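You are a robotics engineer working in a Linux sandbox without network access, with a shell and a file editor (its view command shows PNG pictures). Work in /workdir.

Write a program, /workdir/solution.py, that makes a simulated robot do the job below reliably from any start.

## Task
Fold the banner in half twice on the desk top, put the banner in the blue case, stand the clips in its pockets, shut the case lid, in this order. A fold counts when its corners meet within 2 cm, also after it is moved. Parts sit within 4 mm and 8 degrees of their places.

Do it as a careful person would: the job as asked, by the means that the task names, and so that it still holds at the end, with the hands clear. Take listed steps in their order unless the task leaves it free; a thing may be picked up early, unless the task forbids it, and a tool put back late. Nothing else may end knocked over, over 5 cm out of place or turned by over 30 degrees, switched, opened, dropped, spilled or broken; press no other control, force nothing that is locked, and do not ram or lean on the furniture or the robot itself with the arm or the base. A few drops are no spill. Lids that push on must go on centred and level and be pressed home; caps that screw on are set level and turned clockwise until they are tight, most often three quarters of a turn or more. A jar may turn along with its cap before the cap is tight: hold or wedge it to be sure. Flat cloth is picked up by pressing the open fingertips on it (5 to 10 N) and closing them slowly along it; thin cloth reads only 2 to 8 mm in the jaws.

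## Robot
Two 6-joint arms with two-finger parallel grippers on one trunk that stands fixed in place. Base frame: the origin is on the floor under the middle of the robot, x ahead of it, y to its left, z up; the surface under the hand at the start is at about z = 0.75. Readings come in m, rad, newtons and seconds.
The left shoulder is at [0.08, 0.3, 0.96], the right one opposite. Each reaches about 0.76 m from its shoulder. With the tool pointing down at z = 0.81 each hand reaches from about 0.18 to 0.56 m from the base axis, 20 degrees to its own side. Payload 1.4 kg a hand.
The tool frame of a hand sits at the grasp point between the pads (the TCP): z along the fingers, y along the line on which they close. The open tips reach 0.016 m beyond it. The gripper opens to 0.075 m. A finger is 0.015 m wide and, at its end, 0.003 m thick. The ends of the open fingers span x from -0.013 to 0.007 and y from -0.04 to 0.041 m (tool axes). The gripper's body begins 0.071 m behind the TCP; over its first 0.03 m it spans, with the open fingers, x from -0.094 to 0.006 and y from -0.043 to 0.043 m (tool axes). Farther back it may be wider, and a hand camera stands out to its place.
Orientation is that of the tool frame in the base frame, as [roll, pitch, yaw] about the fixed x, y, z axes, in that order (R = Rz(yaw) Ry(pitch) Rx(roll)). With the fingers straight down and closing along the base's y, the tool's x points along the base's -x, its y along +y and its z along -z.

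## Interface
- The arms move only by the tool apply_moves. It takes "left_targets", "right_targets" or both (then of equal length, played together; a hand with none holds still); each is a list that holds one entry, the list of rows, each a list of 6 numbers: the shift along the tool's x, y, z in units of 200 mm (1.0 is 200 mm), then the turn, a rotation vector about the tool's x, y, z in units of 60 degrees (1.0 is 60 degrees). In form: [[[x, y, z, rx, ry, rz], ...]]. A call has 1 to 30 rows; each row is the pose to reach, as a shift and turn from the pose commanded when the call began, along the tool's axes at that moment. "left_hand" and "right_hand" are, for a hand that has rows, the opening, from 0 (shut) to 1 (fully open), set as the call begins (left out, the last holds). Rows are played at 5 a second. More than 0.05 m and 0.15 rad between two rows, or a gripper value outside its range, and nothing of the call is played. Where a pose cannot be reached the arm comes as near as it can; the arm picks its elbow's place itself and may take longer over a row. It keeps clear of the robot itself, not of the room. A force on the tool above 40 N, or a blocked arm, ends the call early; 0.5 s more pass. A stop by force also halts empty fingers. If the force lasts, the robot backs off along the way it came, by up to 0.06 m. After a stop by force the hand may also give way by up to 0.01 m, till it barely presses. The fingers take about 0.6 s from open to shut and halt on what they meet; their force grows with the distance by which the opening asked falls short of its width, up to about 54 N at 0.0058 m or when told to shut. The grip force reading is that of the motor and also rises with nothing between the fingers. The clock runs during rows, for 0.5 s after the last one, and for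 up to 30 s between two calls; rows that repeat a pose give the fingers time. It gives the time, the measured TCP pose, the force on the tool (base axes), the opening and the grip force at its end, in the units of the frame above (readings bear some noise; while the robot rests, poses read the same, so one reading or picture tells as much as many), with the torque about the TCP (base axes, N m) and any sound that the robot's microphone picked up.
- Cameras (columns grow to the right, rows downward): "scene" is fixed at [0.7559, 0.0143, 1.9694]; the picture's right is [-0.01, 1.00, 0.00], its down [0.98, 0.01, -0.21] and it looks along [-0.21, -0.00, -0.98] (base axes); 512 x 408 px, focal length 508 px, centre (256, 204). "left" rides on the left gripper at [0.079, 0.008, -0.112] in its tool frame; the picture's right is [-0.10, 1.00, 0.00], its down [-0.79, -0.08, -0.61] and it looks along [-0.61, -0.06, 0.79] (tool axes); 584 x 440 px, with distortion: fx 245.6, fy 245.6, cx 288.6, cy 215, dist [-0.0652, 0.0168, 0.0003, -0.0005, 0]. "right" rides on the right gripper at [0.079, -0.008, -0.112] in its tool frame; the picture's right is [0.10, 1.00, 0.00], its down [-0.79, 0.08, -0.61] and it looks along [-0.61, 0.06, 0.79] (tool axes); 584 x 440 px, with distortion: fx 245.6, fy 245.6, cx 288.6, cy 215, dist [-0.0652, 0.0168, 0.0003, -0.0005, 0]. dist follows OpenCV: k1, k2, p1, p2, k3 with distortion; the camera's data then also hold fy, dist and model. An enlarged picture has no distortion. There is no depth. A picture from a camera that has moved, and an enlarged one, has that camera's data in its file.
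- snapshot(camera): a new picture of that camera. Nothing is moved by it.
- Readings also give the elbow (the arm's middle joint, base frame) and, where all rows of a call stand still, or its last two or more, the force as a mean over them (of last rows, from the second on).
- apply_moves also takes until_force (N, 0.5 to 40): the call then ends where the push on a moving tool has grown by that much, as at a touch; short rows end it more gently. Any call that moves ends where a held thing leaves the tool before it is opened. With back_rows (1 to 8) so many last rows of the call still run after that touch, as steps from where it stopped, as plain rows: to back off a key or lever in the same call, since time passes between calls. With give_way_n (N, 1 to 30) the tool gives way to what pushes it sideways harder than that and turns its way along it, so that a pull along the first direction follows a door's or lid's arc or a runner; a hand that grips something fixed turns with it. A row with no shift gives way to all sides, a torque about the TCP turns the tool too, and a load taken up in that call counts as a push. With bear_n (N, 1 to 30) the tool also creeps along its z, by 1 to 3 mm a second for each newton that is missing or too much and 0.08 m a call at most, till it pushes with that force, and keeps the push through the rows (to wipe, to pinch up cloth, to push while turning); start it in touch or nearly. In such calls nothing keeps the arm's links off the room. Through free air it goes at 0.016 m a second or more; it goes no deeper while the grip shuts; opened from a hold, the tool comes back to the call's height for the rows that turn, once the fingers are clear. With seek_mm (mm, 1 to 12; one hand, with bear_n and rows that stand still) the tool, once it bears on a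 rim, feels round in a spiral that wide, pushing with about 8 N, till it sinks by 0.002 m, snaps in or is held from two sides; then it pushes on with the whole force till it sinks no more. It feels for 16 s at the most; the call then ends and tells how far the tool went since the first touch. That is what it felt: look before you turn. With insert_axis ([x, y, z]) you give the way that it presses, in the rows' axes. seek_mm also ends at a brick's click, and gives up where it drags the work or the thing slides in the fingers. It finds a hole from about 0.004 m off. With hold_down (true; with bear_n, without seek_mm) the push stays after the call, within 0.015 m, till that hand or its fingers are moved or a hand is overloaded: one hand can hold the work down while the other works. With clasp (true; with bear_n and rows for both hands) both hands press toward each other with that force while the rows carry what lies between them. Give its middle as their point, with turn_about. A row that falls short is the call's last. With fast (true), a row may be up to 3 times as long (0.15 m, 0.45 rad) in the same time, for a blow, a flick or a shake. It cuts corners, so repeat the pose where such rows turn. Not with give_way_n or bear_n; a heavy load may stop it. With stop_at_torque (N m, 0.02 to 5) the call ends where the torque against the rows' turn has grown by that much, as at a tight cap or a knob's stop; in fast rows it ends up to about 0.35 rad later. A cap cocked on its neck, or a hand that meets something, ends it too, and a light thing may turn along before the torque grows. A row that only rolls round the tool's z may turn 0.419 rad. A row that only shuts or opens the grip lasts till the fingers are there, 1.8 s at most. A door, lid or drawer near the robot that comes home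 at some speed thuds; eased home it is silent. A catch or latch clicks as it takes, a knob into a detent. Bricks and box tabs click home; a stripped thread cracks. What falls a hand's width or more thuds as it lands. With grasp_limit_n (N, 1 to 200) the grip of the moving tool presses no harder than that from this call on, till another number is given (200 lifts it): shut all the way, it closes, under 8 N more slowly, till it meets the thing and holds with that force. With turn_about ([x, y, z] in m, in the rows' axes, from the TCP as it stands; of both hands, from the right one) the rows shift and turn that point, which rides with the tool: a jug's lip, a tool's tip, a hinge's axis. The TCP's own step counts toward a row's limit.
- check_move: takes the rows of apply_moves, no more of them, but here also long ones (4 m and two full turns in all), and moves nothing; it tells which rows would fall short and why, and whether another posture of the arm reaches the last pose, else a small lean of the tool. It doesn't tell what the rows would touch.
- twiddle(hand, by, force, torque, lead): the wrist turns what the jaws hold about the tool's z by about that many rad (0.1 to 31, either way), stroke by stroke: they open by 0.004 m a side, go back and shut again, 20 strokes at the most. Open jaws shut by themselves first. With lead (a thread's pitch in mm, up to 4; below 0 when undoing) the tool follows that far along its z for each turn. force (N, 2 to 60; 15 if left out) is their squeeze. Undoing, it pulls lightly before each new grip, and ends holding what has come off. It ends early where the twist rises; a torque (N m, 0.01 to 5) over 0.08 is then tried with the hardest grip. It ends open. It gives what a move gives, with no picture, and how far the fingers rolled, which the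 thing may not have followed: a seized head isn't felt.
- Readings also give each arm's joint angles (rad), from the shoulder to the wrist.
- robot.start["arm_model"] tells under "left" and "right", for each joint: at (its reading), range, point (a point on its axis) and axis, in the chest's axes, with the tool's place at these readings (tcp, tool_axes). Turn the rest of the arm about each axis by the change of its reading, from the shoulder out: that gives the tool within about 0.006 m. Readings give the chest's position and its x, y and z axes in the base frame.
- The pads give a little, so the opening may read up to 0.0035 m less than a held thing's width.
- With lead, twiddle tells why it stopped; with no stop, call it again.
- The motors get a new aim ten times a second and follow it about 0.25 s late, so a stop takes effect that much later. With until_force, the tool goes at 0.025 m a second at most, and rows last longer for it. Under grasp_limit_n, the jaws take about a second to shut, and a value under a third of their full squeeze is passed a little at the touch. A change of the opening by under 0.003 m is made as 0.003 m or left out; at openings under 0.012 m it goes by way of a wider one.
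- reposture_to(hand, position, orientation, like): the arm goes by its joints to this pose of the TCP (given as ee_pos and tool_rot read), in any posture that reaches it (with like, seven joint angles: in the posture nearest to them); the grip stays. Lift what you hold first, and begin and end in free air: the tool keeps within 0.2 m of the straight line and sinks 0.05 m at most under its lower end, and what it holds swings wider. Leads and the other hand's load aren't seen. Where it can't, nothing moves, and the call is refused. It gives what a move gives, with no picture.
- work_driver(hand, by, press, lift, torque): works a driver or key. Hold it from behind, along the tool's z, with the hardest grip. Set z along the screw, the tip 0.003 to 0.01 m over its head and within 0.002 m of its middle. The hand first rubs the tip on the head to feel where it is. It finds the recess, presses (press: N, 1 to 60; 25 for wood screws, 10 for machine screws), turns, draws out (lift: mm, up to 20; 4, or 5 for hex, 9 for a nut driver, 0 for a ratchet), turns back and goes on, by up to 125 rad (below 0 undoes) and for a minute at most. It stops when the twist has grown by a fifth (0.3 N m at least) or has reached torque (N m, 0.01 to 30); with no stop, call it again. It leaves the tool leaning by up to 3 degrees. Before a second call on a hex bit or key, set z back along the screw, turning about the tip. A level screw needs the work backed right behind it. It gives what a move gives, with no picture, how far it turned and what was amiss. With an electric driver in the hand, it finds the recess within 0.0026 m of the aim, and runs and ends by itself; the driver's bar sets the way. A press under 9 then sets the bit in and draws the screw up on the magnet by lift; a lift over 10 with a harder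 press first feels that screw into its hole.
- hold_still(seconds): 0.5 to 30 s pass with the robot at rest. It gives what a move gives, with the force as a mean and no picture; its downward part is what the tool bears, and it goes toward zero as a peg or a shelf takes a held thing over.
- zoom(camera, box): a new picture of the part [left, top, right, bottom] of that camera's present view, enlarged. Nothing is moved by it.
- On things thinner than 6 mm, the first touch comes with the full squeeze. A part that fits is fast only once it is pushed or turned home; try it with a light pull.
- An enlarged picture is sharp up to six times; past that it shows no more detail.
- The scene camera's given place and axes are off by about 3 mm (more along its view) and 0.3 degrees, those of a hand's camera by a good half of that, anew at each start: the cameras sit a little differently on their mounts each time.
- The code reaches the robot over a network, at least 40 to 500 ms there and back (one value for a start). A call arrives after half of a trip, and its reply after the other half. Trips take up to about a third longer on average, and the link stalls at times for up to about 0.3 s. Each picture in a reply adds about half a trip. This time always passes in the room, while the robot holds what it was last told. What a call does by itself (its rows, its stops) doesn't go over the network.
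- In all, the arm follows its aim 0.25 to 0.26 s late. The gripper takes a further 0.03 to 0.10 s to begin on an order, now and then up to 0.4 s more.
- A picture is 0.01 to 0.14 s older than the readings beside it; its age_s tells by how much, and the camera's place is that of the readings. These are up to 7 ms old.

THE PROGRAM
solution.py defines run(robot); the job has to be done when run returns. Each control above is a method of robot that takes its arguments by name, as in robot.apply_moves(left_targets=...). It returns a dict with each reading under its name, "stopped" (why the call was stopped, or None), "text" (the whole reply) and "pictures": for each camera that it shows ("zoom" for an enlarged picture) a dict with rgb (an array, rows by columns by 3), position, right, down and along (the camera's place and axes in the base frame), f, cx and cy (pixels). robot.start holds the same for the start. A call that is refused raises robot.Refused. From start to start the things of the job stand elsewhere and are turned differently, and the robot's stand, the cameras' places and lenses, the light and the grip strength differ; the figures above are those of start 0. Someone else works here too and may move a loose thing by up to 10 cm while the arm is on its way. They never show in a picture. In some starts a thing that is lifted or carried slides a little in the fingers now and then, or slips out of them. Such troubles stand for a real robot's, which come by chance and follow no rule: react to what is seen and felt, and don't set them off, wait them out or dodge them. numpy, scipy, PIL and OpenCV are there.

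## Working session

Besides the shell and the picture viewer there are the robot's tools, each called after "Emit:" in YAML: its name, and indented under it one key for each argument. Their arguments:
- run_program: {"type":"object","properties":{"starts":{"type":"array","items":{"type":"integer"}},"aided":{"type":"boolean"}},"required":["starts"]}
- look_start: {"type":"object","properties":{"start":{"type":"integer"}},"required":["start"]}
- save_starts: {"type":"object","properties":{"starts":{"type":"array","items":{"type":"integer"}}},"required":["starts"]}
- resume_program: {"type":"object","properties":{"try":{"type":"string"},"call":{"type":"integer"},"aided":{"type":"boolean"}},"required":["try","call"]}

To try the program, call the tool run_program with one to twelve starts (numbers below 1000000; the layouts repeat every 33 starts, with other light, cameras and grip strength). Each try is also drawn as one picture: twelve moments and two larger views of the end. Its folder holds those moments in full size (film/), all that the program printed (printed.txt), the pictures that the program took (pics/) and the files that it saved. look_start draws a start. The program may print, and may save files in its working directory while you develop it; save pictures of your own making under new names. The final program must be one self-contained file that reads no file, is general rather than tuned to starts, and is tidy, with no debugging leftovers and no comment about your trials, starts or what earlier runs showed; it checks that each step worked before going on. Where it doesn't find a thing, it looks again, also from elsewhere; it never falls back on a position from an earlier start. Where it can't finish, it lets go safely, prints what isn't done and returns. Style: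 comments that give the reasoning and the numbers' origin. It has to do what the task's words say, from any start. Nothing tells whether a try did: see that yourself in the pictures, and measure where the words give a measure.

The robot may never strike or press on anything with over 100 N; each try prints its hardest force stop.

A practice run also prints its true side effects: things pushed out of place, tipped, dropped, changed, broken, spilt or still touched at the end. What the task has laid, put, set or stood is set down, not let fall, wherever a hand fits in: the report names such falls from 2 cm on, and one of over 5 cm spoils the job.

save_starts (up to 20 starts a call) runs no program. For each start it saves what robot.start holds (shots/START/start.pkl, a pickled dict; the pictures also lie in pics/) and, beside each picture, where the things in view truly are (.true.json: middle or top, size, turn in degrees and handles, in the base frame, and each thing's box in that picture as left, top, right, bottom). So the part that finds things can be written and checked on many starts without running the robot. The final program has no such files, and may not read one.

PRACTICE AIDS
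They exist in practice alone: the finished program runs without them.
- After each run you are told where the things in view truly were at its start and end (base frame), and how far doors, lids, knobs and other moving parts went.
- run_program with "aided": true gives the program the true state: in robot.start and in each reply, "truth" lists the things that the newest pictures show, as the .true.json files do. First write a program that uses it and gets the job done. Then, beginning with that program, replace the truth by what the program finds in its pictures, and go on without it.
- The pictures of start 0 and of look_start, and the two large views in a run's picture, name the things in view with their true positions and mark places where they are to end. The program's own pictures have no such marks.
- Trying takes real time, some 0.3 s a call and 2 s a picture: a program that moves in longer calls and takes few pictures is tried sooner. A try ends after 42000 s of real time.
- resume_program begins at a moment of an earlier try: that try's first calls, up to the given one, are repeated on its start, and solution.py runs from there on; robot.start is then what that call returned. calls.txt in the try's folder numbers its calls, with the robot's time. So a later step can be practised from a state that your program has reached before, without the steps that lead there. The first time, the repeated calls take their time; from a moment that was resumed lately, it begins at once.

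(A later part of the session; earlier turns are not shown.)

```bash
cd /workdir; cat src/30_bannerview.py src/40_eyes.py; cat dev/dbg.py
```

```text
# ---------------------------------------------------------------------------------------------
# Seeing the banner
# ---------------------------------------------------------------------------------------------

# Measured on the flat banner: its sides, and the middle of the pale stripe inside each short side.
LONG, SHORT, STRIPE = 0.42, 0.297, 0.031


class Tip:
    """A pointed place of the banner's outline, with the two edges that leave it."""

    def __init__(self, place, edges, index=0):
        self.place, self.edges, self.index = place, edges, index
        self.inward = unit(edges[0] + edges[1])
        self.angle = float(np.arccos(np.clip(edges[0] @ edges[1], -1, 1)))
        self.missing = 0.0  # how much of the point is cut off, as where it is tucked under

    @classmethod
    def square(cls, place, inward):
        return cls(place, [heading(bearing(inward) + side * np.pi / 4) for side in (-1, 1)])

    @classmethod
    def side(cls, place, inward):
        """A place on a straight edge."""
        tip = cls(place, [-across(inward), across(inward)])
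        tip.inward = inward
        return tip


class BannerView:
    """The banner's outline on the desk and the tips of that outline, from one picture."""

    def __init__(self, camera, low, high, height=0.002):
        self.camera = camera
        self.chart = chart = Chart(low, high, height)
        self.tint = camera.sample(np.where(camera.hidden, 0, purpleness(camera.rgb)), chart.points)
        self.hidden = cv2.dilate(camera.sample(camera.hidden.astype(np.uint8), chart.points, 1), disc(4))
        self.hidden[[0, 1, -2, -1]] = self.hidden[:, [0, 1, -2, -1]] = 1
        ground = cv2.morphologyEx((self.tint > 0.3).astype(np.uint8), cv2.MORPH_OPEN, disc(1))
        # The print is too pale to tell from the floor by itself, but it is never far from the ground colour.
        mask = ground | (cv2.morphologyEx(ground, cv2.MORPH_CLOSE, disc(11)) & (self.tint > 0.06))
        labels, count = ndimage.label(ndimage.binary_fill_holes(cv2.morphologyEx(mask, cv2.MORPH_CLOSE, disc(2))))
        sizes = np.bincount(labels.ravel(), minlength=2)[1:]
        self.mask = labels == 1 + sizes.argmax()
        self.area = sizes.max() * chart.cell**2
        self.found = self.area > 4e-4
        self.tips, self.line = [], np.zeros((0, 2))
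        if self.found:
            self.middle = chart.points[self.mask][:, :2].mean(0)
            self.line = self._even(chart.outline(self.mask))
            self.seen = chart.read(self.hidden, self.line) == 0
            self.tips = self._find_tips()

    @staticmethod
    def _even(line):
        """The outline smoothed and with one point for each millimetre."""
        line = ndimage.gaussian_filter1d(line, 1.5, axis=0, mode="wrap")
        line = np.vstack([line, line[:1]])
        run = np.append(0, np.cumsum(np.linalg.norm(np.diff(line, axis=0), axis=1)))
        steps = np.arange(0, run[-1], 0.001)
        return np.column_stack([np.interp(steps, run, line[:, k]) for k in (0, 1)])

    def stretch(self, first, last):
        """The outline from one index to another, counterclockwise."""
        return self.line[np.arange(first, first + (last - first) % len(self.line) + 1) % len(self.line)]

    def _find_tips(self):
        line = self.line
        ahead, behind = np.roll(line, -18, 0) - line, np.roll(line, 18, 0) - line
        opening = (np.arctan2(behind[:, 1], behind[:, 0]) - np.arctan2(ahead[:, 1], ahead[:, 0])) % (2 * np.pi)
        sharpest = (opening == ndimage.minimum_filter1d(opening, 31, mode="wrap")) & (opening < np.radians(140))
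        return [self._tip_at(index) for index in np.flatnonzero(sharpest & self.seen)]

    def _tip_at(self, index):
        sides = [self.line[(index + sign * np.arange(5, 26)) % len(self.line)] for sign in (1, -1)]
        edges = [unit(side[10:].mean(0) - side[:10].mean(0)) for side in sides]
        tip = Tip(self.line[index], edges, index)
        if tip.angle > np.radians(150):
            tip.inward = across(unit(edges[0] - edges[1]))
        return tip

    def tip_toward(self, direction):
        """The place of the outline that sticks out farthest in a direction."""
        index = int(np.argmax(self.line @ direction))
        return min([tip for tip in self.tips if norm(tip.place - self.line[index]) < 0.012] or [self._tip_at(index)],
                   key=lambda tip: tip.angle)

    def corner(self, expected, within):
        """The square corner that lies turned like the expected one and near it, or None.

        It is where the two edges meet, which blur and a curled point disturb less than the outline's very end.
        """
        if not self.found:
            return None
        near = self.seen & (np.linalg.norm(self.line - expected.place, axis=1) < within + 0.03)
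        index = int(np.argmin(np.where(near, self.line @ expected.inward, np.inf)))
        place = np.zeros(2)
        for sign, along, inward in ((1, *expected.edges), (-1, *expected.edges[::-1])):
            run = (index + sign * np.arange(10, 50)) % len(self.line)
            points = self.line[run[self.seen[run]]]
            if len(points) < 12 or (points[-1] - points[0]) @ along < 0.0007 * len(points):
                return None
            place += inward * np.median(points @ inward)
        corner = Tip(place, expected.edges, index)
        corner.missing = max(0.0, (self.line[index] - place) @ expected.inward)
        return corner if near[index] and norm(place - expected.place) < within else None

    def on_edge(self, expected):
        """The place on a straight edge, moved in or out to where the outline has that edge."""
        offsets = self.line - expected.place
        depths = offsets @ expected.inward
        near = (np.abs(offsets @ across(expected.inward)) < 0.03) & (np.abs(depths) < 0.05)
        return Tip.side(expected.place + (np.median(depths[near]) if near.any() else 0) * expected.inward, expected.inward)

    def printed(self, corners):
        """The share of the banner within a convex figure that is pale print."""
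        figure = np.zeros(self.mask.shape, np.uint8)
        fill_hull(figure, ((np.array(corners) - self.chart.low) / self.chart.cell)[:, ::-1])
        inside = (figure & cv2.erode(self.mask.astype(np.uint8), disc(4))) > 0
        return ((self.tint < 0.35) & inside).sum() / max(inside.sum(), 1)

    def striped_edge(self, start, end):
        """The two ends of the uppermost layer's short side, told by its stripe, or None if that doesn't show.

        The side is expected to run from start to end with the banner on its left.
        """
        along, length = unit(end - start), norm(end - start)
        runs, depths = np.arange(-0.04, length + 0.04, 0.001), np.arange(-0.015, 0.08, 0.001)
        tint = self.chart.read(self.tint, start + runs[:, None, None] * along + depths[:, None] * across(along))
        # The stripe is 8 mm wide and has the ground colour on both sides.
        ridge = np.minimum(tint[:, :-18], tint[:, 18:]) - tint[:, 9:-9]
        ridge, depths = ndimage.gaussian_filter1d(np.clip(ridge, -0.1, 0.4), 2.0, axis=1), depths[9:-9]
        # The path through it that gathers most while it wanders little.
        total, before = np.zeros(ridge.shape), np.zeros(ridge.shape, int)
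        for row in range(len(runs)):
            ways = np.array([np.roll(total[row - 1], 1) - 0.1, total[row - 1], np.roll(total[row - 1], -1) - 0.1])
            ways[0, 0] = ways[2, -1] = -np.inf
            before[row], total[row] = ways.argmax(0) - 1, np.maximum(ways.max(0), 0) + ridge[row] - 0.1
        last, column = np.unravel_index(total.argmax(), total.shape)
        path = []
        for row in range(last, -1, -1):
            if total[row, column] <= 0:
                break
            path.append(start + runs[row] * along + (depths[column] - STRIPE) * across(along))
            column += before[row, column]
        return (path[-1], path[0]) if len(path) > 600 * length else None
# ---------------------------------------------------------------------------------------------
# Looking
# ---------------------------------------------------------------------------------------------

# Drawn back and aside, the hands hide least of the desk from the scene camera.
PARKED = {hand: (np.array([0.16, 0.5 * SIDE[hand], 1.0]), tool(0.9 * SIDE[hand])) for hand in HANDS}


class Eyes:
    """Takes pictures with the cameras' true places, and keeps track of the case."""

    def __init__(self, robot, arms):
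        self.robot, self.arms = robot, arms
        self.overview = Camera(robot.start["pictures"]["scene"])
        self.scene_error = np.zeros(6)
        self.mount_error = {hand: np.zeros(6) for hand in HANDS}
        self.case = self.first_case = None

    def scene(self, points=None):
        """A picture of the scene camera, enlarged to just hold the given points."""
        if points is None:
            camera = Camera(self.robot.snapshot(camera="scene")["pictures"]["scene"])
        else:
            pixels, size = self.overview.pixels(points), np.array(self.overview.rgb.shape[1::-1])
            low = np.clip(np.floor(pixels.min(0)) - 3, 0, size - 20)
            high = np.clip(np.ceil(pixels.max(0)) + 4, low + 20, size)
            camera = Camera(self.robot.zoom(camera="scene", box=[int(v) for v in (*low, *high)])["pictures"]["zoom"])
        camera = camera.moved(self.scene_error, self.overview.position)
        camera.hidden = self._behind_arms(camera, HANDS)
        return camera

    def from_hand(self, hand):
        arms = self.arms
        camera = Camera(self.robot.snapshot(camera=hand)["pictures"][hand])
        (read_at, read_axes), (point, axes) = arms.reading(hand), arms.pose(hand)
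        camera = camera.moved(np.append(point - read_at, turn_between(read_axes, axes)), read_at)
        camera = camera.moved((self.mount_error[hand].reshape(2, 3) @ axes.T).ravel(), point)
        # The outline of fingers and gripper, traced in a picture and taken back into the tool's axes.
        mask = np.zeros(camera.rgb.shape[:2], np.uint8)
        finger = np.array([[0.007, 0, 0.017], [0.007, 0.004, 0.017], [-0.005, 0.016, -0.015], [-0.028, 0.06, -0.038],
                           [-0.045, 0.05, -0.055], [-0.045, 0, -0.04]]) + [0, arms.gap(hand) / 2, 0]
        body = np.array([[x, y, z] for x, z in ((-0.03, -0.038), (-0.06, -0.13)) for y in (-0.075, 0.075)])
        for part in (finger, finger * [1, -1, 1], body):
            fill_hull(mask, camera.pixels(point + part @ axes.T))
        camera.hidden = cv2.dilate(mask, disc(3)) > 0
        return camera

    def _behind_arms(self, camera, hands):
        """The pixels that the arms may hide, from generous boxes round their links."""
        mask = np.zeros(camera.rgb.shape[:2], np.uint8)
        cube = box_corners([-1] * 3, [1] * 3)
        for hand in hands:
            point, axes = self.arms.pose(hand)
            links = [np.append(ARM_ROOT[hand], SHOULDER_Z), np.array(self.arms.state[hand + "_elbow"]),
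                     point - axes @ (WRIST_TO_TCP + [0, 0, WRIST_LINK]), point - axes @ (WRIST_TO_TCP - [0, 0, 0.05])]
            for start, end, girth in zip(links, links[1:], (0.04, 0.04, 0.05)):
                fill_hull(mask, camera.pixels(np.vstack([start + girth * cube, end + girth * cube])))
            half = self.arms.gap(hand) / 2
            fingers = np.vstack([box_corners([-0.013, -half - 0.004, 0], [0.007, half + 0.004, TIP]),
                                 box_corners([-0.085, -0.06, -0.11], [0.006, 0.06, -0.06])])
            for part in (fingers, box_corners([0, -0.03, -0.16], [0.105, 0.03, -0.09])):
                fill_hull(mask, camera.pixels(point + part @ axes.T))
        return mask > 0

    def find_case(self, camera):
        """Look for the open case all over the desk, and fit it in an enlarged picture. Returns whether it was found."""
        colour = blueness(camera.rgb)
        chart = Chart([0.1, -0.9], [0.8, 0.5], FRAME_TOP, 0.005)
        seen = camera.sample(np.where(camera.hidden, 0, colour - 0.5).astype(np.float32), chart.points)
        # From above it is a blue square with a grey frame round four pockets, and bare desk before and beside it.
        offsets = np.stack(np.meshgrid(*[np.arange(-0.22, 0.221, 0.005)] * 2, indexing="ij"), -1)
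        yaws, scores = np.radians(np.arange(-36, 37, 6)), []
        for yaw in yaws:
            x, y = np.moveaxis(offsets @ yawed(yaw)[:2, :2], -1, 0)
            out = np.maximum(abs(x), abs(y)) - CASE_HALF
            pocket = (abs(x - POCKET_X) < POCKET_HALF[0]) & (np.abs(y[..., None] - POCKET_YS).min(-1) < POCKET_HALF[1])
            pattern = np.select([(out > 0.02) & (out < 0.05) & (x < 0), out > 0, pocket, x < DIVIDER_X[0]], [-1, 0, 2, -2], 1)
            scores.append(cv2.filter2D(seen, -1, pattern.astype(np.float32), borderType=cv2.BORDER_CONSTANT))
        score, yaw = np.max(scores, 0), yaws[np.argmax(scores, 0)]
        peaks = np.argwhere(score == ndimage.maximum_filter(score, 9))
        peaks = sorted(map(tuple, peaks), key=lambda peak: -score[peak])[:6]
        # Other blue things look much the same at this coarse scale; the edges tell them apart.
        fits = [self._fit_case(camera, Case(*chart.points[peak][:2], yaw[peak]), (8, 5, 3)) for peak in peaks]
        if not self.check_case(max(fits, key=lambda fit: fit[1])[0]):
            return False
        self.first_case = self.first_case or self.case
        return True

    def check_case(self, *guesses):
        """Fit the case, which is light and may have been pushed, in an enlarged picture. Returns whether it fits."""
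        camera = self.scene(guesses[0].point(box_corners([-0.18, -0.17, 0], [0.2, 0.17, 0.1])))
        camera.hidden |= covered(camera.rgb)
        case, match = max((self._fit_case(camera, guess, (12, 6, 3)) for guess in guesses), key=lambda fit: fit[1])
        log('case', mm(case.place), np.degrees([case.yaw, case.lid]).round(1), round(match, 2))
        if match > 0.5:
            self.case = case
        return match > 0.5

    @staticmethod
    def _fit_case(camera, guess, reaches):
        numbers, _, match = fit_edges(lambda v: (Case(*v).solid(), camera), [*guess.place, guess.yaw, guess.lid],
                                      [0.03, 0.03, 0.2, 0.05], blueness(camera.rgb), reaches, camera.hidden)
        return Case(*numbers), match

    def register(self, camera, pivot, spread, reaches):
        """How a camera has to be shifted and turned to see the case where it stands."""
        solid = self.case.solid()
        return fit_edges(lambda change: (solid, camera.moved(change, pivot)), np.zeros(6), spread,
                         blueness(camera.rgb), reaches, camera.hidden)

    def case_from(self, hand, camera):
        """The case's origin and axes as they are to a hand, from its picture; None if the case isn't made out."""
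        point, camera = self.arms.pose(hand)[0], copy(camera)
        camera.hidden = camera.hidden | covered(camera.rgb)
        change, _, match = self.register(camera, point, [0.006] * 3 + [0.02] * 3, (14, 8, 4, 3))
        log('  case from hand', mm(change[:3]), np.degrees(change[3:]).round(1), round(match, 2))
        # The hand truly is elsewhere by that change, so to the hand the case seems off the other way.
        back = turn(-change[3:])
        origin = point + back @ (at(self.case.place, 0) - point - change[:3])
        return (origin, back @ yawed(self.case.yaw)) if match > 0.45 else None

    def desk(self, low, high):
        """An enlarged picture of a part of the desk."""
        return self.without_lid(self.scene(box_corners(at(low, 0), at(high, 0.03))))

    def without_lid(self, camera):
        """The picture with the lid masked, whose purple label and orange tab are like banner and clips."""
        mask = camera.hidden.astype(np.uint8)
        for length, half in ((LID_LENGTH, CASE_HALF), (TAB_END + 0.015, TAB_HALF + 0.015)):
            spots = product(np.linspace(0, length, 7), np.linspace(-half, half, 7), (-0.005, 0.005))
            points = np.array([self.case.on_lid(*spot) for spot in spots])
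            in_view = (points - camera.position) @ camera.axes[:, 2] > 0.35 * np.linalg.norm(points - camera.position, axis=1)
            if in_view.any():
                fill_hull(mask, camera.pixels(points[in_view]))
        camera.hidden = mask > 0
        return camera

    def banner(self, camera=None):
        """The banner as it lies on the desk to the left of the case."""
        low, high = self.first_case.place + [-0.21, 0.1], self.first_case.place + [0.36, 0.84]
        return BannerView(camera or self.desk(low, high), low, high)

    def banner_near(self, hand, place, height, reach=0.13):
        """The banner round a place, as that hand's camera shows it."""
        view = BannerView(self.without_lid(self.from_hand(hand)), place - reach, place + reach, height)
        dbg_near(view, hand)
        return view

    def clips(self, camera=None):
        """The clips on the desk to the left of the case."""
        low, high = self.first_case.place + [-0.2, 0.14], self.first_case.place + [0.42, 0.95]
        camera = camera or self.desk(low, high)
        clips = [fit_clip(camera, place, mask) for place, mask in orange_patches(camera) if ((low < place) & (place < high)).all()]
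        log('clips', [(mm(c.place), round(np.degrees(c.yaw)), round(c.match, 2)) for c in clips])
        return [clip for clip in clips if clip.match > 0.25]

    def clips_at_case(self):
        """The pockets in which a clip is seated, and the other clips in the case and before it."""
        case = self.case
        camera = self.desk(*np.sort(case.point([[-0.18, -0.16, 0], [0.1, 0.16, 0]])[:, :2], 0))
        filled, astray = [], []
        for place, mask in orange_patches(camera):
            y = case.local(at(place, 0))[1]
            pocket = min(POCKET_YS, key=lambda pocket: abs(pocket - y))
            if norm(place - case.point([POCKET_X, pocket, 0])[:2]) < 0.02 and seated_in(camera, at(case.place, 0), yawed(case.yaw), pocket):
                filled.append(pocket)
            elif abs(y) < 0.14:
                astray.append(fit_clip(camera, place, mask, CASE_FLOOR))
        log('clips at case', filled, [(mm(self.case.local(at(c.place, 0))[:2] - [POCKET_X, 0]), round(np.degrees(c.yaw)), round(c.match, 2)) for c in astray])
        return filled, astray
import time as _time, pickle as _pickle
_T0=_time.time()
_A=[None]
def log(*x):
    t=_A[0].state['time'] if _A[0] else 0
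    with open('log.txt','a') as f: print(f"[{t}|{_time.time()-_T0:.0f}]",*x,file=f)
def thing(r,name): return [t for t in r.get('truth',[]) if t['name']==name]
def show(a,tag,hands=HANDS):
    _A[0]=a
    for h in hands:
        p,R=a.pose(h)
        log(tag,h[0],p.round(3),'err',np.round((p-a.aim[h][0])*1000).astype(int),np.round(np.degrees(turn_between(a.aim[h][1],R))).astype(int),'F',a.state[h+'_force'],'gap',a.gap(h),(a.state['stopped'] or '')[:90])
def mm(v): return str(np.round(np.asarray(v)*1000).astype(int).tolist()).replace(' ','')
def corners(r):
    t=thing(r,'banner')
    return np.array(t[0]['own_corners']) if t else None
def ban(r,tag=''):
    t=thing(r,'banner')
    if t:
        C=np.array(t[0]['own_corners'])
        log('  ban',tag,mm(C-[0,0,.75]),t[0].get('lies_open'),mm(t[0]['top_z']-.75),mm([norm(C[i]-C[(i+1)%4]) for i in range(4)])); return C
def hung(s,tag,hand='left'):
    s.eyes.robot.snapshot(camera='scene'); C=corners(s.eyes.robot.last)
    if C is not None and tag in('single','taut'): log('  ',tag,[mm(np.linalg.norm(C-fingertips(s.arms.pose(h)),axis=1)/10) for h in ([hand] if tag=='single' else HANDS)])
    elif C is not None: log('  ',tag,mm((C-s.arms.pose(hand)[0])/10),mm([norm(C[i]-C[(i+1)%4]) for i in range(4)]))
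def proj0(c,p):
    d=np.array(p)-c['position']; z=d@c['along']
    return np.array([c['cx']+c['f']*(d@c['right'])/z,c['cy']+c['f']*(d@c['down'])/z])
def zoom_at(robot,c,p,half):
    u=proj0(c,p); r=half*c['f']/((np.array(p)-c['position'])@c['along'])
    box=[max(0,int(u[0]-r)),max(0,int(u[1]-r)),min(512,int(u[0]+r)),min(408,int(u[1]+r))]
    return robot.zoom(camera='scene',box=box)
def lean(hand,p,yaw=None,tmin=0.0,room=0.2):
    o=outward(hand,p)
    for t in np.arange(tmin,1.5,0.05):
        R=tool(o if yaw is None else yaw,t,o)
        if joint_room(hand,np.array(p),R)>room: return np.array(p),R
    log('unreachable',hand,p); return np.array(p),tool(o if yaw is None else yaw,0.6,o)
import re as _re
CAP=[400]
class TimeUp(BaseException): pass
class Spy:
    "keeps the truth of the last picture"
    def __init__(s,r): s.r=r; s.start=r.start; s.last=r.start; s.Refused=r.Refused; s.n=0; s.t=0; s.ex=''
    def __getattr__(s,k):
        f=getattr(s.r,k)
        def g(*a,**kw):
            out=f(*a,**kw); s.n+=1
            s.t=out.get('time',getattr(s,'t',0))
            if out.get('pictures'): s.last=out
            if out.get('stopped'): log('STOP',out['stopped'].split(';')[0].replace('stopped in ','').replace('the force on the tool passed its limit at','FORCE')[:70],*([] if 'left the tool' in out['stopped'] else [(out[h+'_ee_pos'],out[h+'_force'],np.round(out[h+'_joint angles'],2).tolist(),len(kw.get(h+'_targets',[[]])[0]),np.round(kw.get(h+'_targets',[[[0]]])[0][-1],2).tolist()) for h in HANDS if h+' hand' in out['stopped']]))
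            if k not in('snapshot','zoom'):
                ex=[l for l in out.get('text','').splitlines() if l.strip() and not _re.match(r'(time|left_|right_|chest|stopped)',l) and 'stopped in row' not in l and 'joints allow' not in l and 'stops so far' not in l]
                if ex and ' '.join(ex)!=getattr(s,'ex',''): s.ex=' '.join(ex); log('TEXT',s.n,s.ex[:330])
            if s.t>CAP[0]: raise TimeUp()
            return out
        return g
def run(robot):
    import traceback
    try: main(Spy(robot))
    except TimeUp: log('TIME UP')
    except Exception: log(traceback.format_exc()[-900:])
_N=[0]
def save_view(v,label=''):
    im=np.ascontiguousarray(v.camera.sample(v.camera.rgb,v.chart.points)[...,::-1])
    px=lambda p:tuple(int(round(x)) for x in ((p-v.chart.low)/v.chart.cell)[::-1])
    if v.found:
        for p in v.line[::3]: cv2.circle(im,px(p),0,(0,255,0),-1)
        for t in v.tips:
            col=(0,255,255)
            for e in t.edges: cv2.line(im,px(t.place),px(t.place+e*0.02),col,1)
            cv2.putText(im,f'{np.degrees(t.angle):.0f}',px(t.place-0.016*t.inward),0,0.6,col,2)
    cv2.putText(im,label+f' A={v.area:.3f}',(3,im.shape[0]-8),0,0.7,(255,255,255),2)
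    _N[0]+=1; cv2.imwrite(f'view{_N[0]:02d}.jpg',im)
CK={}
def checkpoint(tag,a,e,extra=None):
    A={k:v for k,v in vars(a).items() if k!='robot'}; A['state']={k:v for k,v in a.state.items() if k not in('pictures','truth')}
    E={k:v for k,v in vars(e).items() if k not in('robot','arms','overview','case','first_case')}
    ov=dict(vars(e.overview)); ov['rgb']=e.overview.rgb.shape
    _pickle.dump(dict(n=a.robot.n,A=A,E=E,ov=ov,case=vars(e.case),first=vars(e.first_case),extra=extra,t=a.robot.t),open(f'ck_{tag}.pkl','wb'))
    log('checkpoint',tag,a.robot.n)
def restore(robot):
    import base64
    cks=[_pickle.loads(base64.b64decode(v)) for v in CK.values()]
    c=min(cks,key=lambda c:abs(c['t']-robot.start['time'])); log('restored',c['n'],c['t'],robot.start['time'])
    def mk(cls,d): o=cls.__new__(cls); vars(o).update(d); return o
    a=mk(Arms,c['A']); a.robot=robot; e=mk(Eyes,c['E']); e.robot,e.arms=robot,a
    e.overview=mk(Camera,c['ov']); e.overview.rgb=np.zeros(c['ov']['rgb'],np.uint8); e.case=mk(Case,c['case']); e.first_case=mk(Case,c['first'])
    robot.n=c['n']; _A[0]=a; robot.extra=c['extra']
    return a,e
def begin(robot):
    if CK and robot.start.get('time',1)>0: return restore(robot)
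    a=Arms(robot); _A[0]=a; e=Eyes(robot,a)
    a.follow({k:[(a.aim[k][0]+[0,0,0.04],a.aim[k][1]),PARKED[k]] for k in HANDS},speed=0.4)
    Crew(a,e).locate_case(); calibrate(e); checkpoint('cal',a,e)
    return a,e
def start_no():
    import os,re
    return os.getcwd()
def which(robot):
    "layout number from the truth"
    b=thing(robot.start,'banner')[0]['own_corners'][0]
    return min(LAYOUTS,key=lambda k:norm(np.array(LAYOUTS[k])-b))
def tclips(robot): log('  true',[(t['centre'],t['yaw'],t['tilt']) for t in robot.last.get('truth',[]) if 'clip' in t['name'] or t['name']=='blue case'])
LAYOUTS={0: [0.41, 0.13, 0.774], 1: [0.371, 0.095, 0.752], 2: [0.264, 0.204, 0.766], 3: [0.355, 0.111, 0.76], 4: [0.384, 0.037, 0.776], 5: [0.43, -0.028, 0.779], 6: [0.461, 0.215, 0.751], 7: [0.455, 0.172, 0.764], 8: [0.339, 0.218, 0.768], 9: [0.455, 0.103, 0.768], 10: [0.451, 0.269, 0.766], 11: [0.374, 0.198, 0.764], 12: [0.416, 0.285, 0.763], 13: [0.463, 0.358, 0.768], 14: [0.434, 0.213, 0.751], 15: [0.409, 0.361, 0.765], 16: [0.43, -0.039, 0.76], 17: [0.359, 0.042, 0.765], 18: [0.434, 0.183, 0.754], 19: [0.412, 0.157, 0.77], 20: [0.351, 0.272, 0.754], 21: [0.394, 0.184, 0.766], 22: [0.449, 0.252, 0.764], 23: [0.359, 0.181, 0.765], 24: [0.354, 0.311, 0.776], 25: [0.341, 0.253, 0.765], 26: [0.44, 0.336, 0.768], 27: [0.438, 0.376, 0.759], 28: [0.355, 0.179, 0.762], 29: [0.404, -0.034, 0.76], 30: [0.4, 0.203, 0.773], 31: [0.424, 0.162, 0.751], 32: [0.388, 0.235, 0.758]}
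def dbg_view(v,s): save_view(v); ban(s.eyes.robot.last)
def dbg_hung(s,*a): hung(s,*a)
_V={}
def dbg_near(v,hand): _V[hand]=v
def dbg_corner(ex,c,hand):
    v=_V[hand]
    log('  corner',hand[0],'exp',mm(ex.place),'got',c and (mm(c.place-ex.place),mm(c.missing)))
    im=np.ascontiguousarray(v.camera.sample(v.camera.rgb,v.chart.points)[...,::-1])
    px=lambda p:tuple(int(round(x)) for x in ((p-v.chart.low)/v.chart.cell)[::-1])
    if v.found:
        for p in v.line[v.seen][::3]: cv2.circle(im,px(p),0,(0,255,0),-1)
    cv2.circle(im,px(ex.place),2,(255,255,0),-1)
    if c: cv2.circle(im,px(c.place),2,(0,0,255),-1)
    _N[0]+=1; cv2.imwrite(f'corner{_N[0]:02d}.jpg',im)
def dbg_pinch(s,ps,tag):
    a=s.arms
    for p in ps:
        q,R=a.pose(p.hand); t=fingertips((q,R))-fingertips(p.pose(0))
        p.note=(getattr(p,'note','') if tag!='press' else '')+f" {tag} {1000*t[:2]@p.closing:.0f},{1000*t[:2]@across(p.closing):.0f},{1000*t[2]:.0f}"
        if tag=='up': log('pinch',p.hand[0],mm(p.tip.place),f'ang {np.degrees(p.tip.angle):.0f} yaw {np.degrees(p.yaw):.0f} tilt {p.tilt:.1f} askew {np.degrees(np.arccos(min(1,p.closing@p.tip.inward))):.0f}',p.note,'gap',a.gap(p.hand))
        if tag=='up': s.eyes.robot.snapshot(camera=p.hand)
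def inlane(C,lane): return mm([[*lane.local(c[:2]-lane.origin),c[2]-.75] for c in C])
def dbg_release(s,tag,lane,places):
    a=s.arms
    if tag in('down','open','pinched'):
        for h in HANDS:
            if stride(a.aim[h],PARKED[h])>.01: s.eyes.robot.snapshot(camera=h)
    C=corners(s.eyes.robot.last)
    if tag=='down': log('  tips',[(inlane([fingertips(a.pose(h))],lane),places and mm(lane.local(fingertips(a.pose(h))[:2]-places[h])),round(np.degrees(yaw_of(a.pose(h)[1])-lane.slant)),round(float(np.arccos(-a.pose(h)[1][2,2])),2)) for h in HANDS])
    if C is not None: log('  ',tag,inlane(C,lane))
def dbg_fold(s,n,lane):
    C=corners(s.eyes.robot.last)
    if C is None: return True
    if n==1:
        i=np.argsort(C[:,:2]@lane.left); e=[]
        for k in (i[2:],i[:2]):
            k=k[np.argsort(C[k,2])]; e.append(C[k[1]]-C[k[0]])
        worst=max(map(norm,e)); log('FOLD1 true',mm(worst),'top-bottom l,r',[mm([*lane.local(x[:2]),x[2]]) for x in e],inlane(C,lane))
    else:
        worst=max(norm(p-q) for p in C for q in C); log('FOLD%d true'%n,mm(worst),inlane(C,lane))
    checkpoint(f'fold{n}',s.arms,s.eyes,(lane.origin,lane.slant))
    return worst<(.065 if n==1 else .08)
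def dbg_pocket(s,pocket):
    T=s.eyes.robot.last.get('truth',[]); c=[t for t in T if t['name']=='blue case']
    cl=[t for t in T if 'clip' in t['name']]
    if cl:
        q=s.arms.pose('right')[0]; t=min(cl,key=lambda t:norm(np.array(t['centre'])-q))
        o=np.array(c[0]['centre'][:2]) if c else s.case.place
        log('    true',mm(np.array(t['centre'])-[o[0]+POCKET_X,o[1]+pocket,.769]),t['yaw'],t['tilt'],c and (c[0]['centre'][:2],c[0]['yaw']),'F',s.arms.state['right_force'])
def dbg_steps(s,pocket,steps):
    if not getattr(s,'stepwise',False): yield steps; return
    for part in (steps[:2],steps[2:3],steps[3:4],steps[4:]):
        yield part
        if part[-1] is not steps[-1]: s.eyes.robot.snapshot(camera='right'); dbg_pocket(s,pocket)
def dbg_lid(s,tag,shift):
    s.eyes.robot.snapshot(camera='right'); a=s.arms
    log('lid',tag,'shift',mm(shift),'err',mm(a.pose('right')[0]-a.aim['right'][0]),'gap',a.gap('right'),a.state['right_force'],[(t['name'],t.get('now'),t.get('centre')) for t in s.eyes.robot.last.get('truth',[]) if t['name'] in('case lid','blue case')])
def dbg_seated(s,pocket):
    cam=s.eyes.from_hand('right'); case=s.eyes.case_from('right',cam); dbg_pocket(s,pocket)
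    if case: seated_in(cam,*case,pocket)
_K=[0]
def shot(e,hand,p,r,tag):
    "zoomed picture round p with the true corners drawn in"
    robot=e.robot
    if hand=='scene':
        cam=e.scene(box_corners(np.array(p)-[r,r,0],np.array(p)+[r,r,0.01]))
    else:
        a=e.arms; c0=e.from_hand(hand); u=np.clip(c0.pixels(np.array(p)),r,[584-r,440-r])
        cam=Camera(robot.zoom(camera=hand,box=[int(u[0]-r),int(u[1]-r),int(u[0]+r),int(u[1]+r)])['pictures']['zoom'])
        (ra,rx),(pt,ax)=a.reading(hand),a.pose(hand)
        cam=cam.moved(np.append(pt-ra,turn_between(rx,ax)),ra); cam=cam.moved((e.mount_error[hand].reshape(2,3)@ax.T).ravel(),pt)
    im=np.clip(cam.rgb[...,::-1]*1.4,0,255).astype(np.uint8).copy(); C=ban(robot.last,tag)
    for c in ([] if C is None else C):
        u,v=(tuple(int(x) for x in np.clip(cam.pixels(q),-999,1999)) for q in (c,at(c,0))); cv2.circle(im,u,3,(0,0,255),-1); cv2.line(im,u,v,(0,255,0),1)
    cv2.putText(im,tag,(3,22),0,.7,(0,255,255),2); _K[0]+=1; cv2.imwrite(f'shot{_K[0]:02d}.jpg',im); return C
```

```bash
cd /workdir; cat dev/b.sh; ls runs
```

```text
#!/bin/bash
cd /workdir; cat src/*.py dev/dbg.py dev/$1.py > solution.py; python3 -m py_compile solution.py && echo built
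002_start1
004_start0
005_start0
006_start1
006_start12
006_start2
006_start3
006_start5
006_start8
007_start0
007_start19
007_start3
007_start7
008_start3
008_start9
009_start13
009_start15
009_start17
009_start2
009_start23
009_start7
010_start13
010_start17
010_start25
010_start30
010_start8
011_start13
011_start17
011_start8
012_start15
012_start17
012_start2
012_start7
013_start0
013_start13
013_start14
013_start15
013_start16
013_start17
013_start2
013_start22
013_start24
013_start27
013_start4
013_start7
014_start15
015_start2
016_start0
016_start13
016_start15
016_start17
016_start2
016_start22
016_start25
016_start27
016_start30
016_start4
016_start7
016_start8
017_start0
018_start0
019_start0
019_start5
020_start0
020_start1
020_start10
020_start13
020_start16
020_start2
020_start22
020_start24
020_start3
020_start4
020_start5
020_start6
021_start0
021_start1
021_start10
021_start13
021_start15
021_start16
021_start2
021_start20
021_start22
021_start24
021_start4
021_start5
022_start0
022_start1
022_start2
022_start3
023_start16
023_start17
023_start4
023_start5
024_start0
024_start1
024_start10
024_start13
024_start16
024_start2
024_start22
024_start24
024_start3
024_start4
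024_start5
024_start6
025_start0
025_start1
025_start10
025_start13
025_start16
025_start2
025_start22
025_start24
025_start3
025_start4
025_start5
025_start6
026_start0
026_start1
026_start10
026_start11
026_start16
026_start2
026_start22
026_start3
026_start4
026_start5
026_start6
026_start7
027_start7
028_start7
029_start7
```

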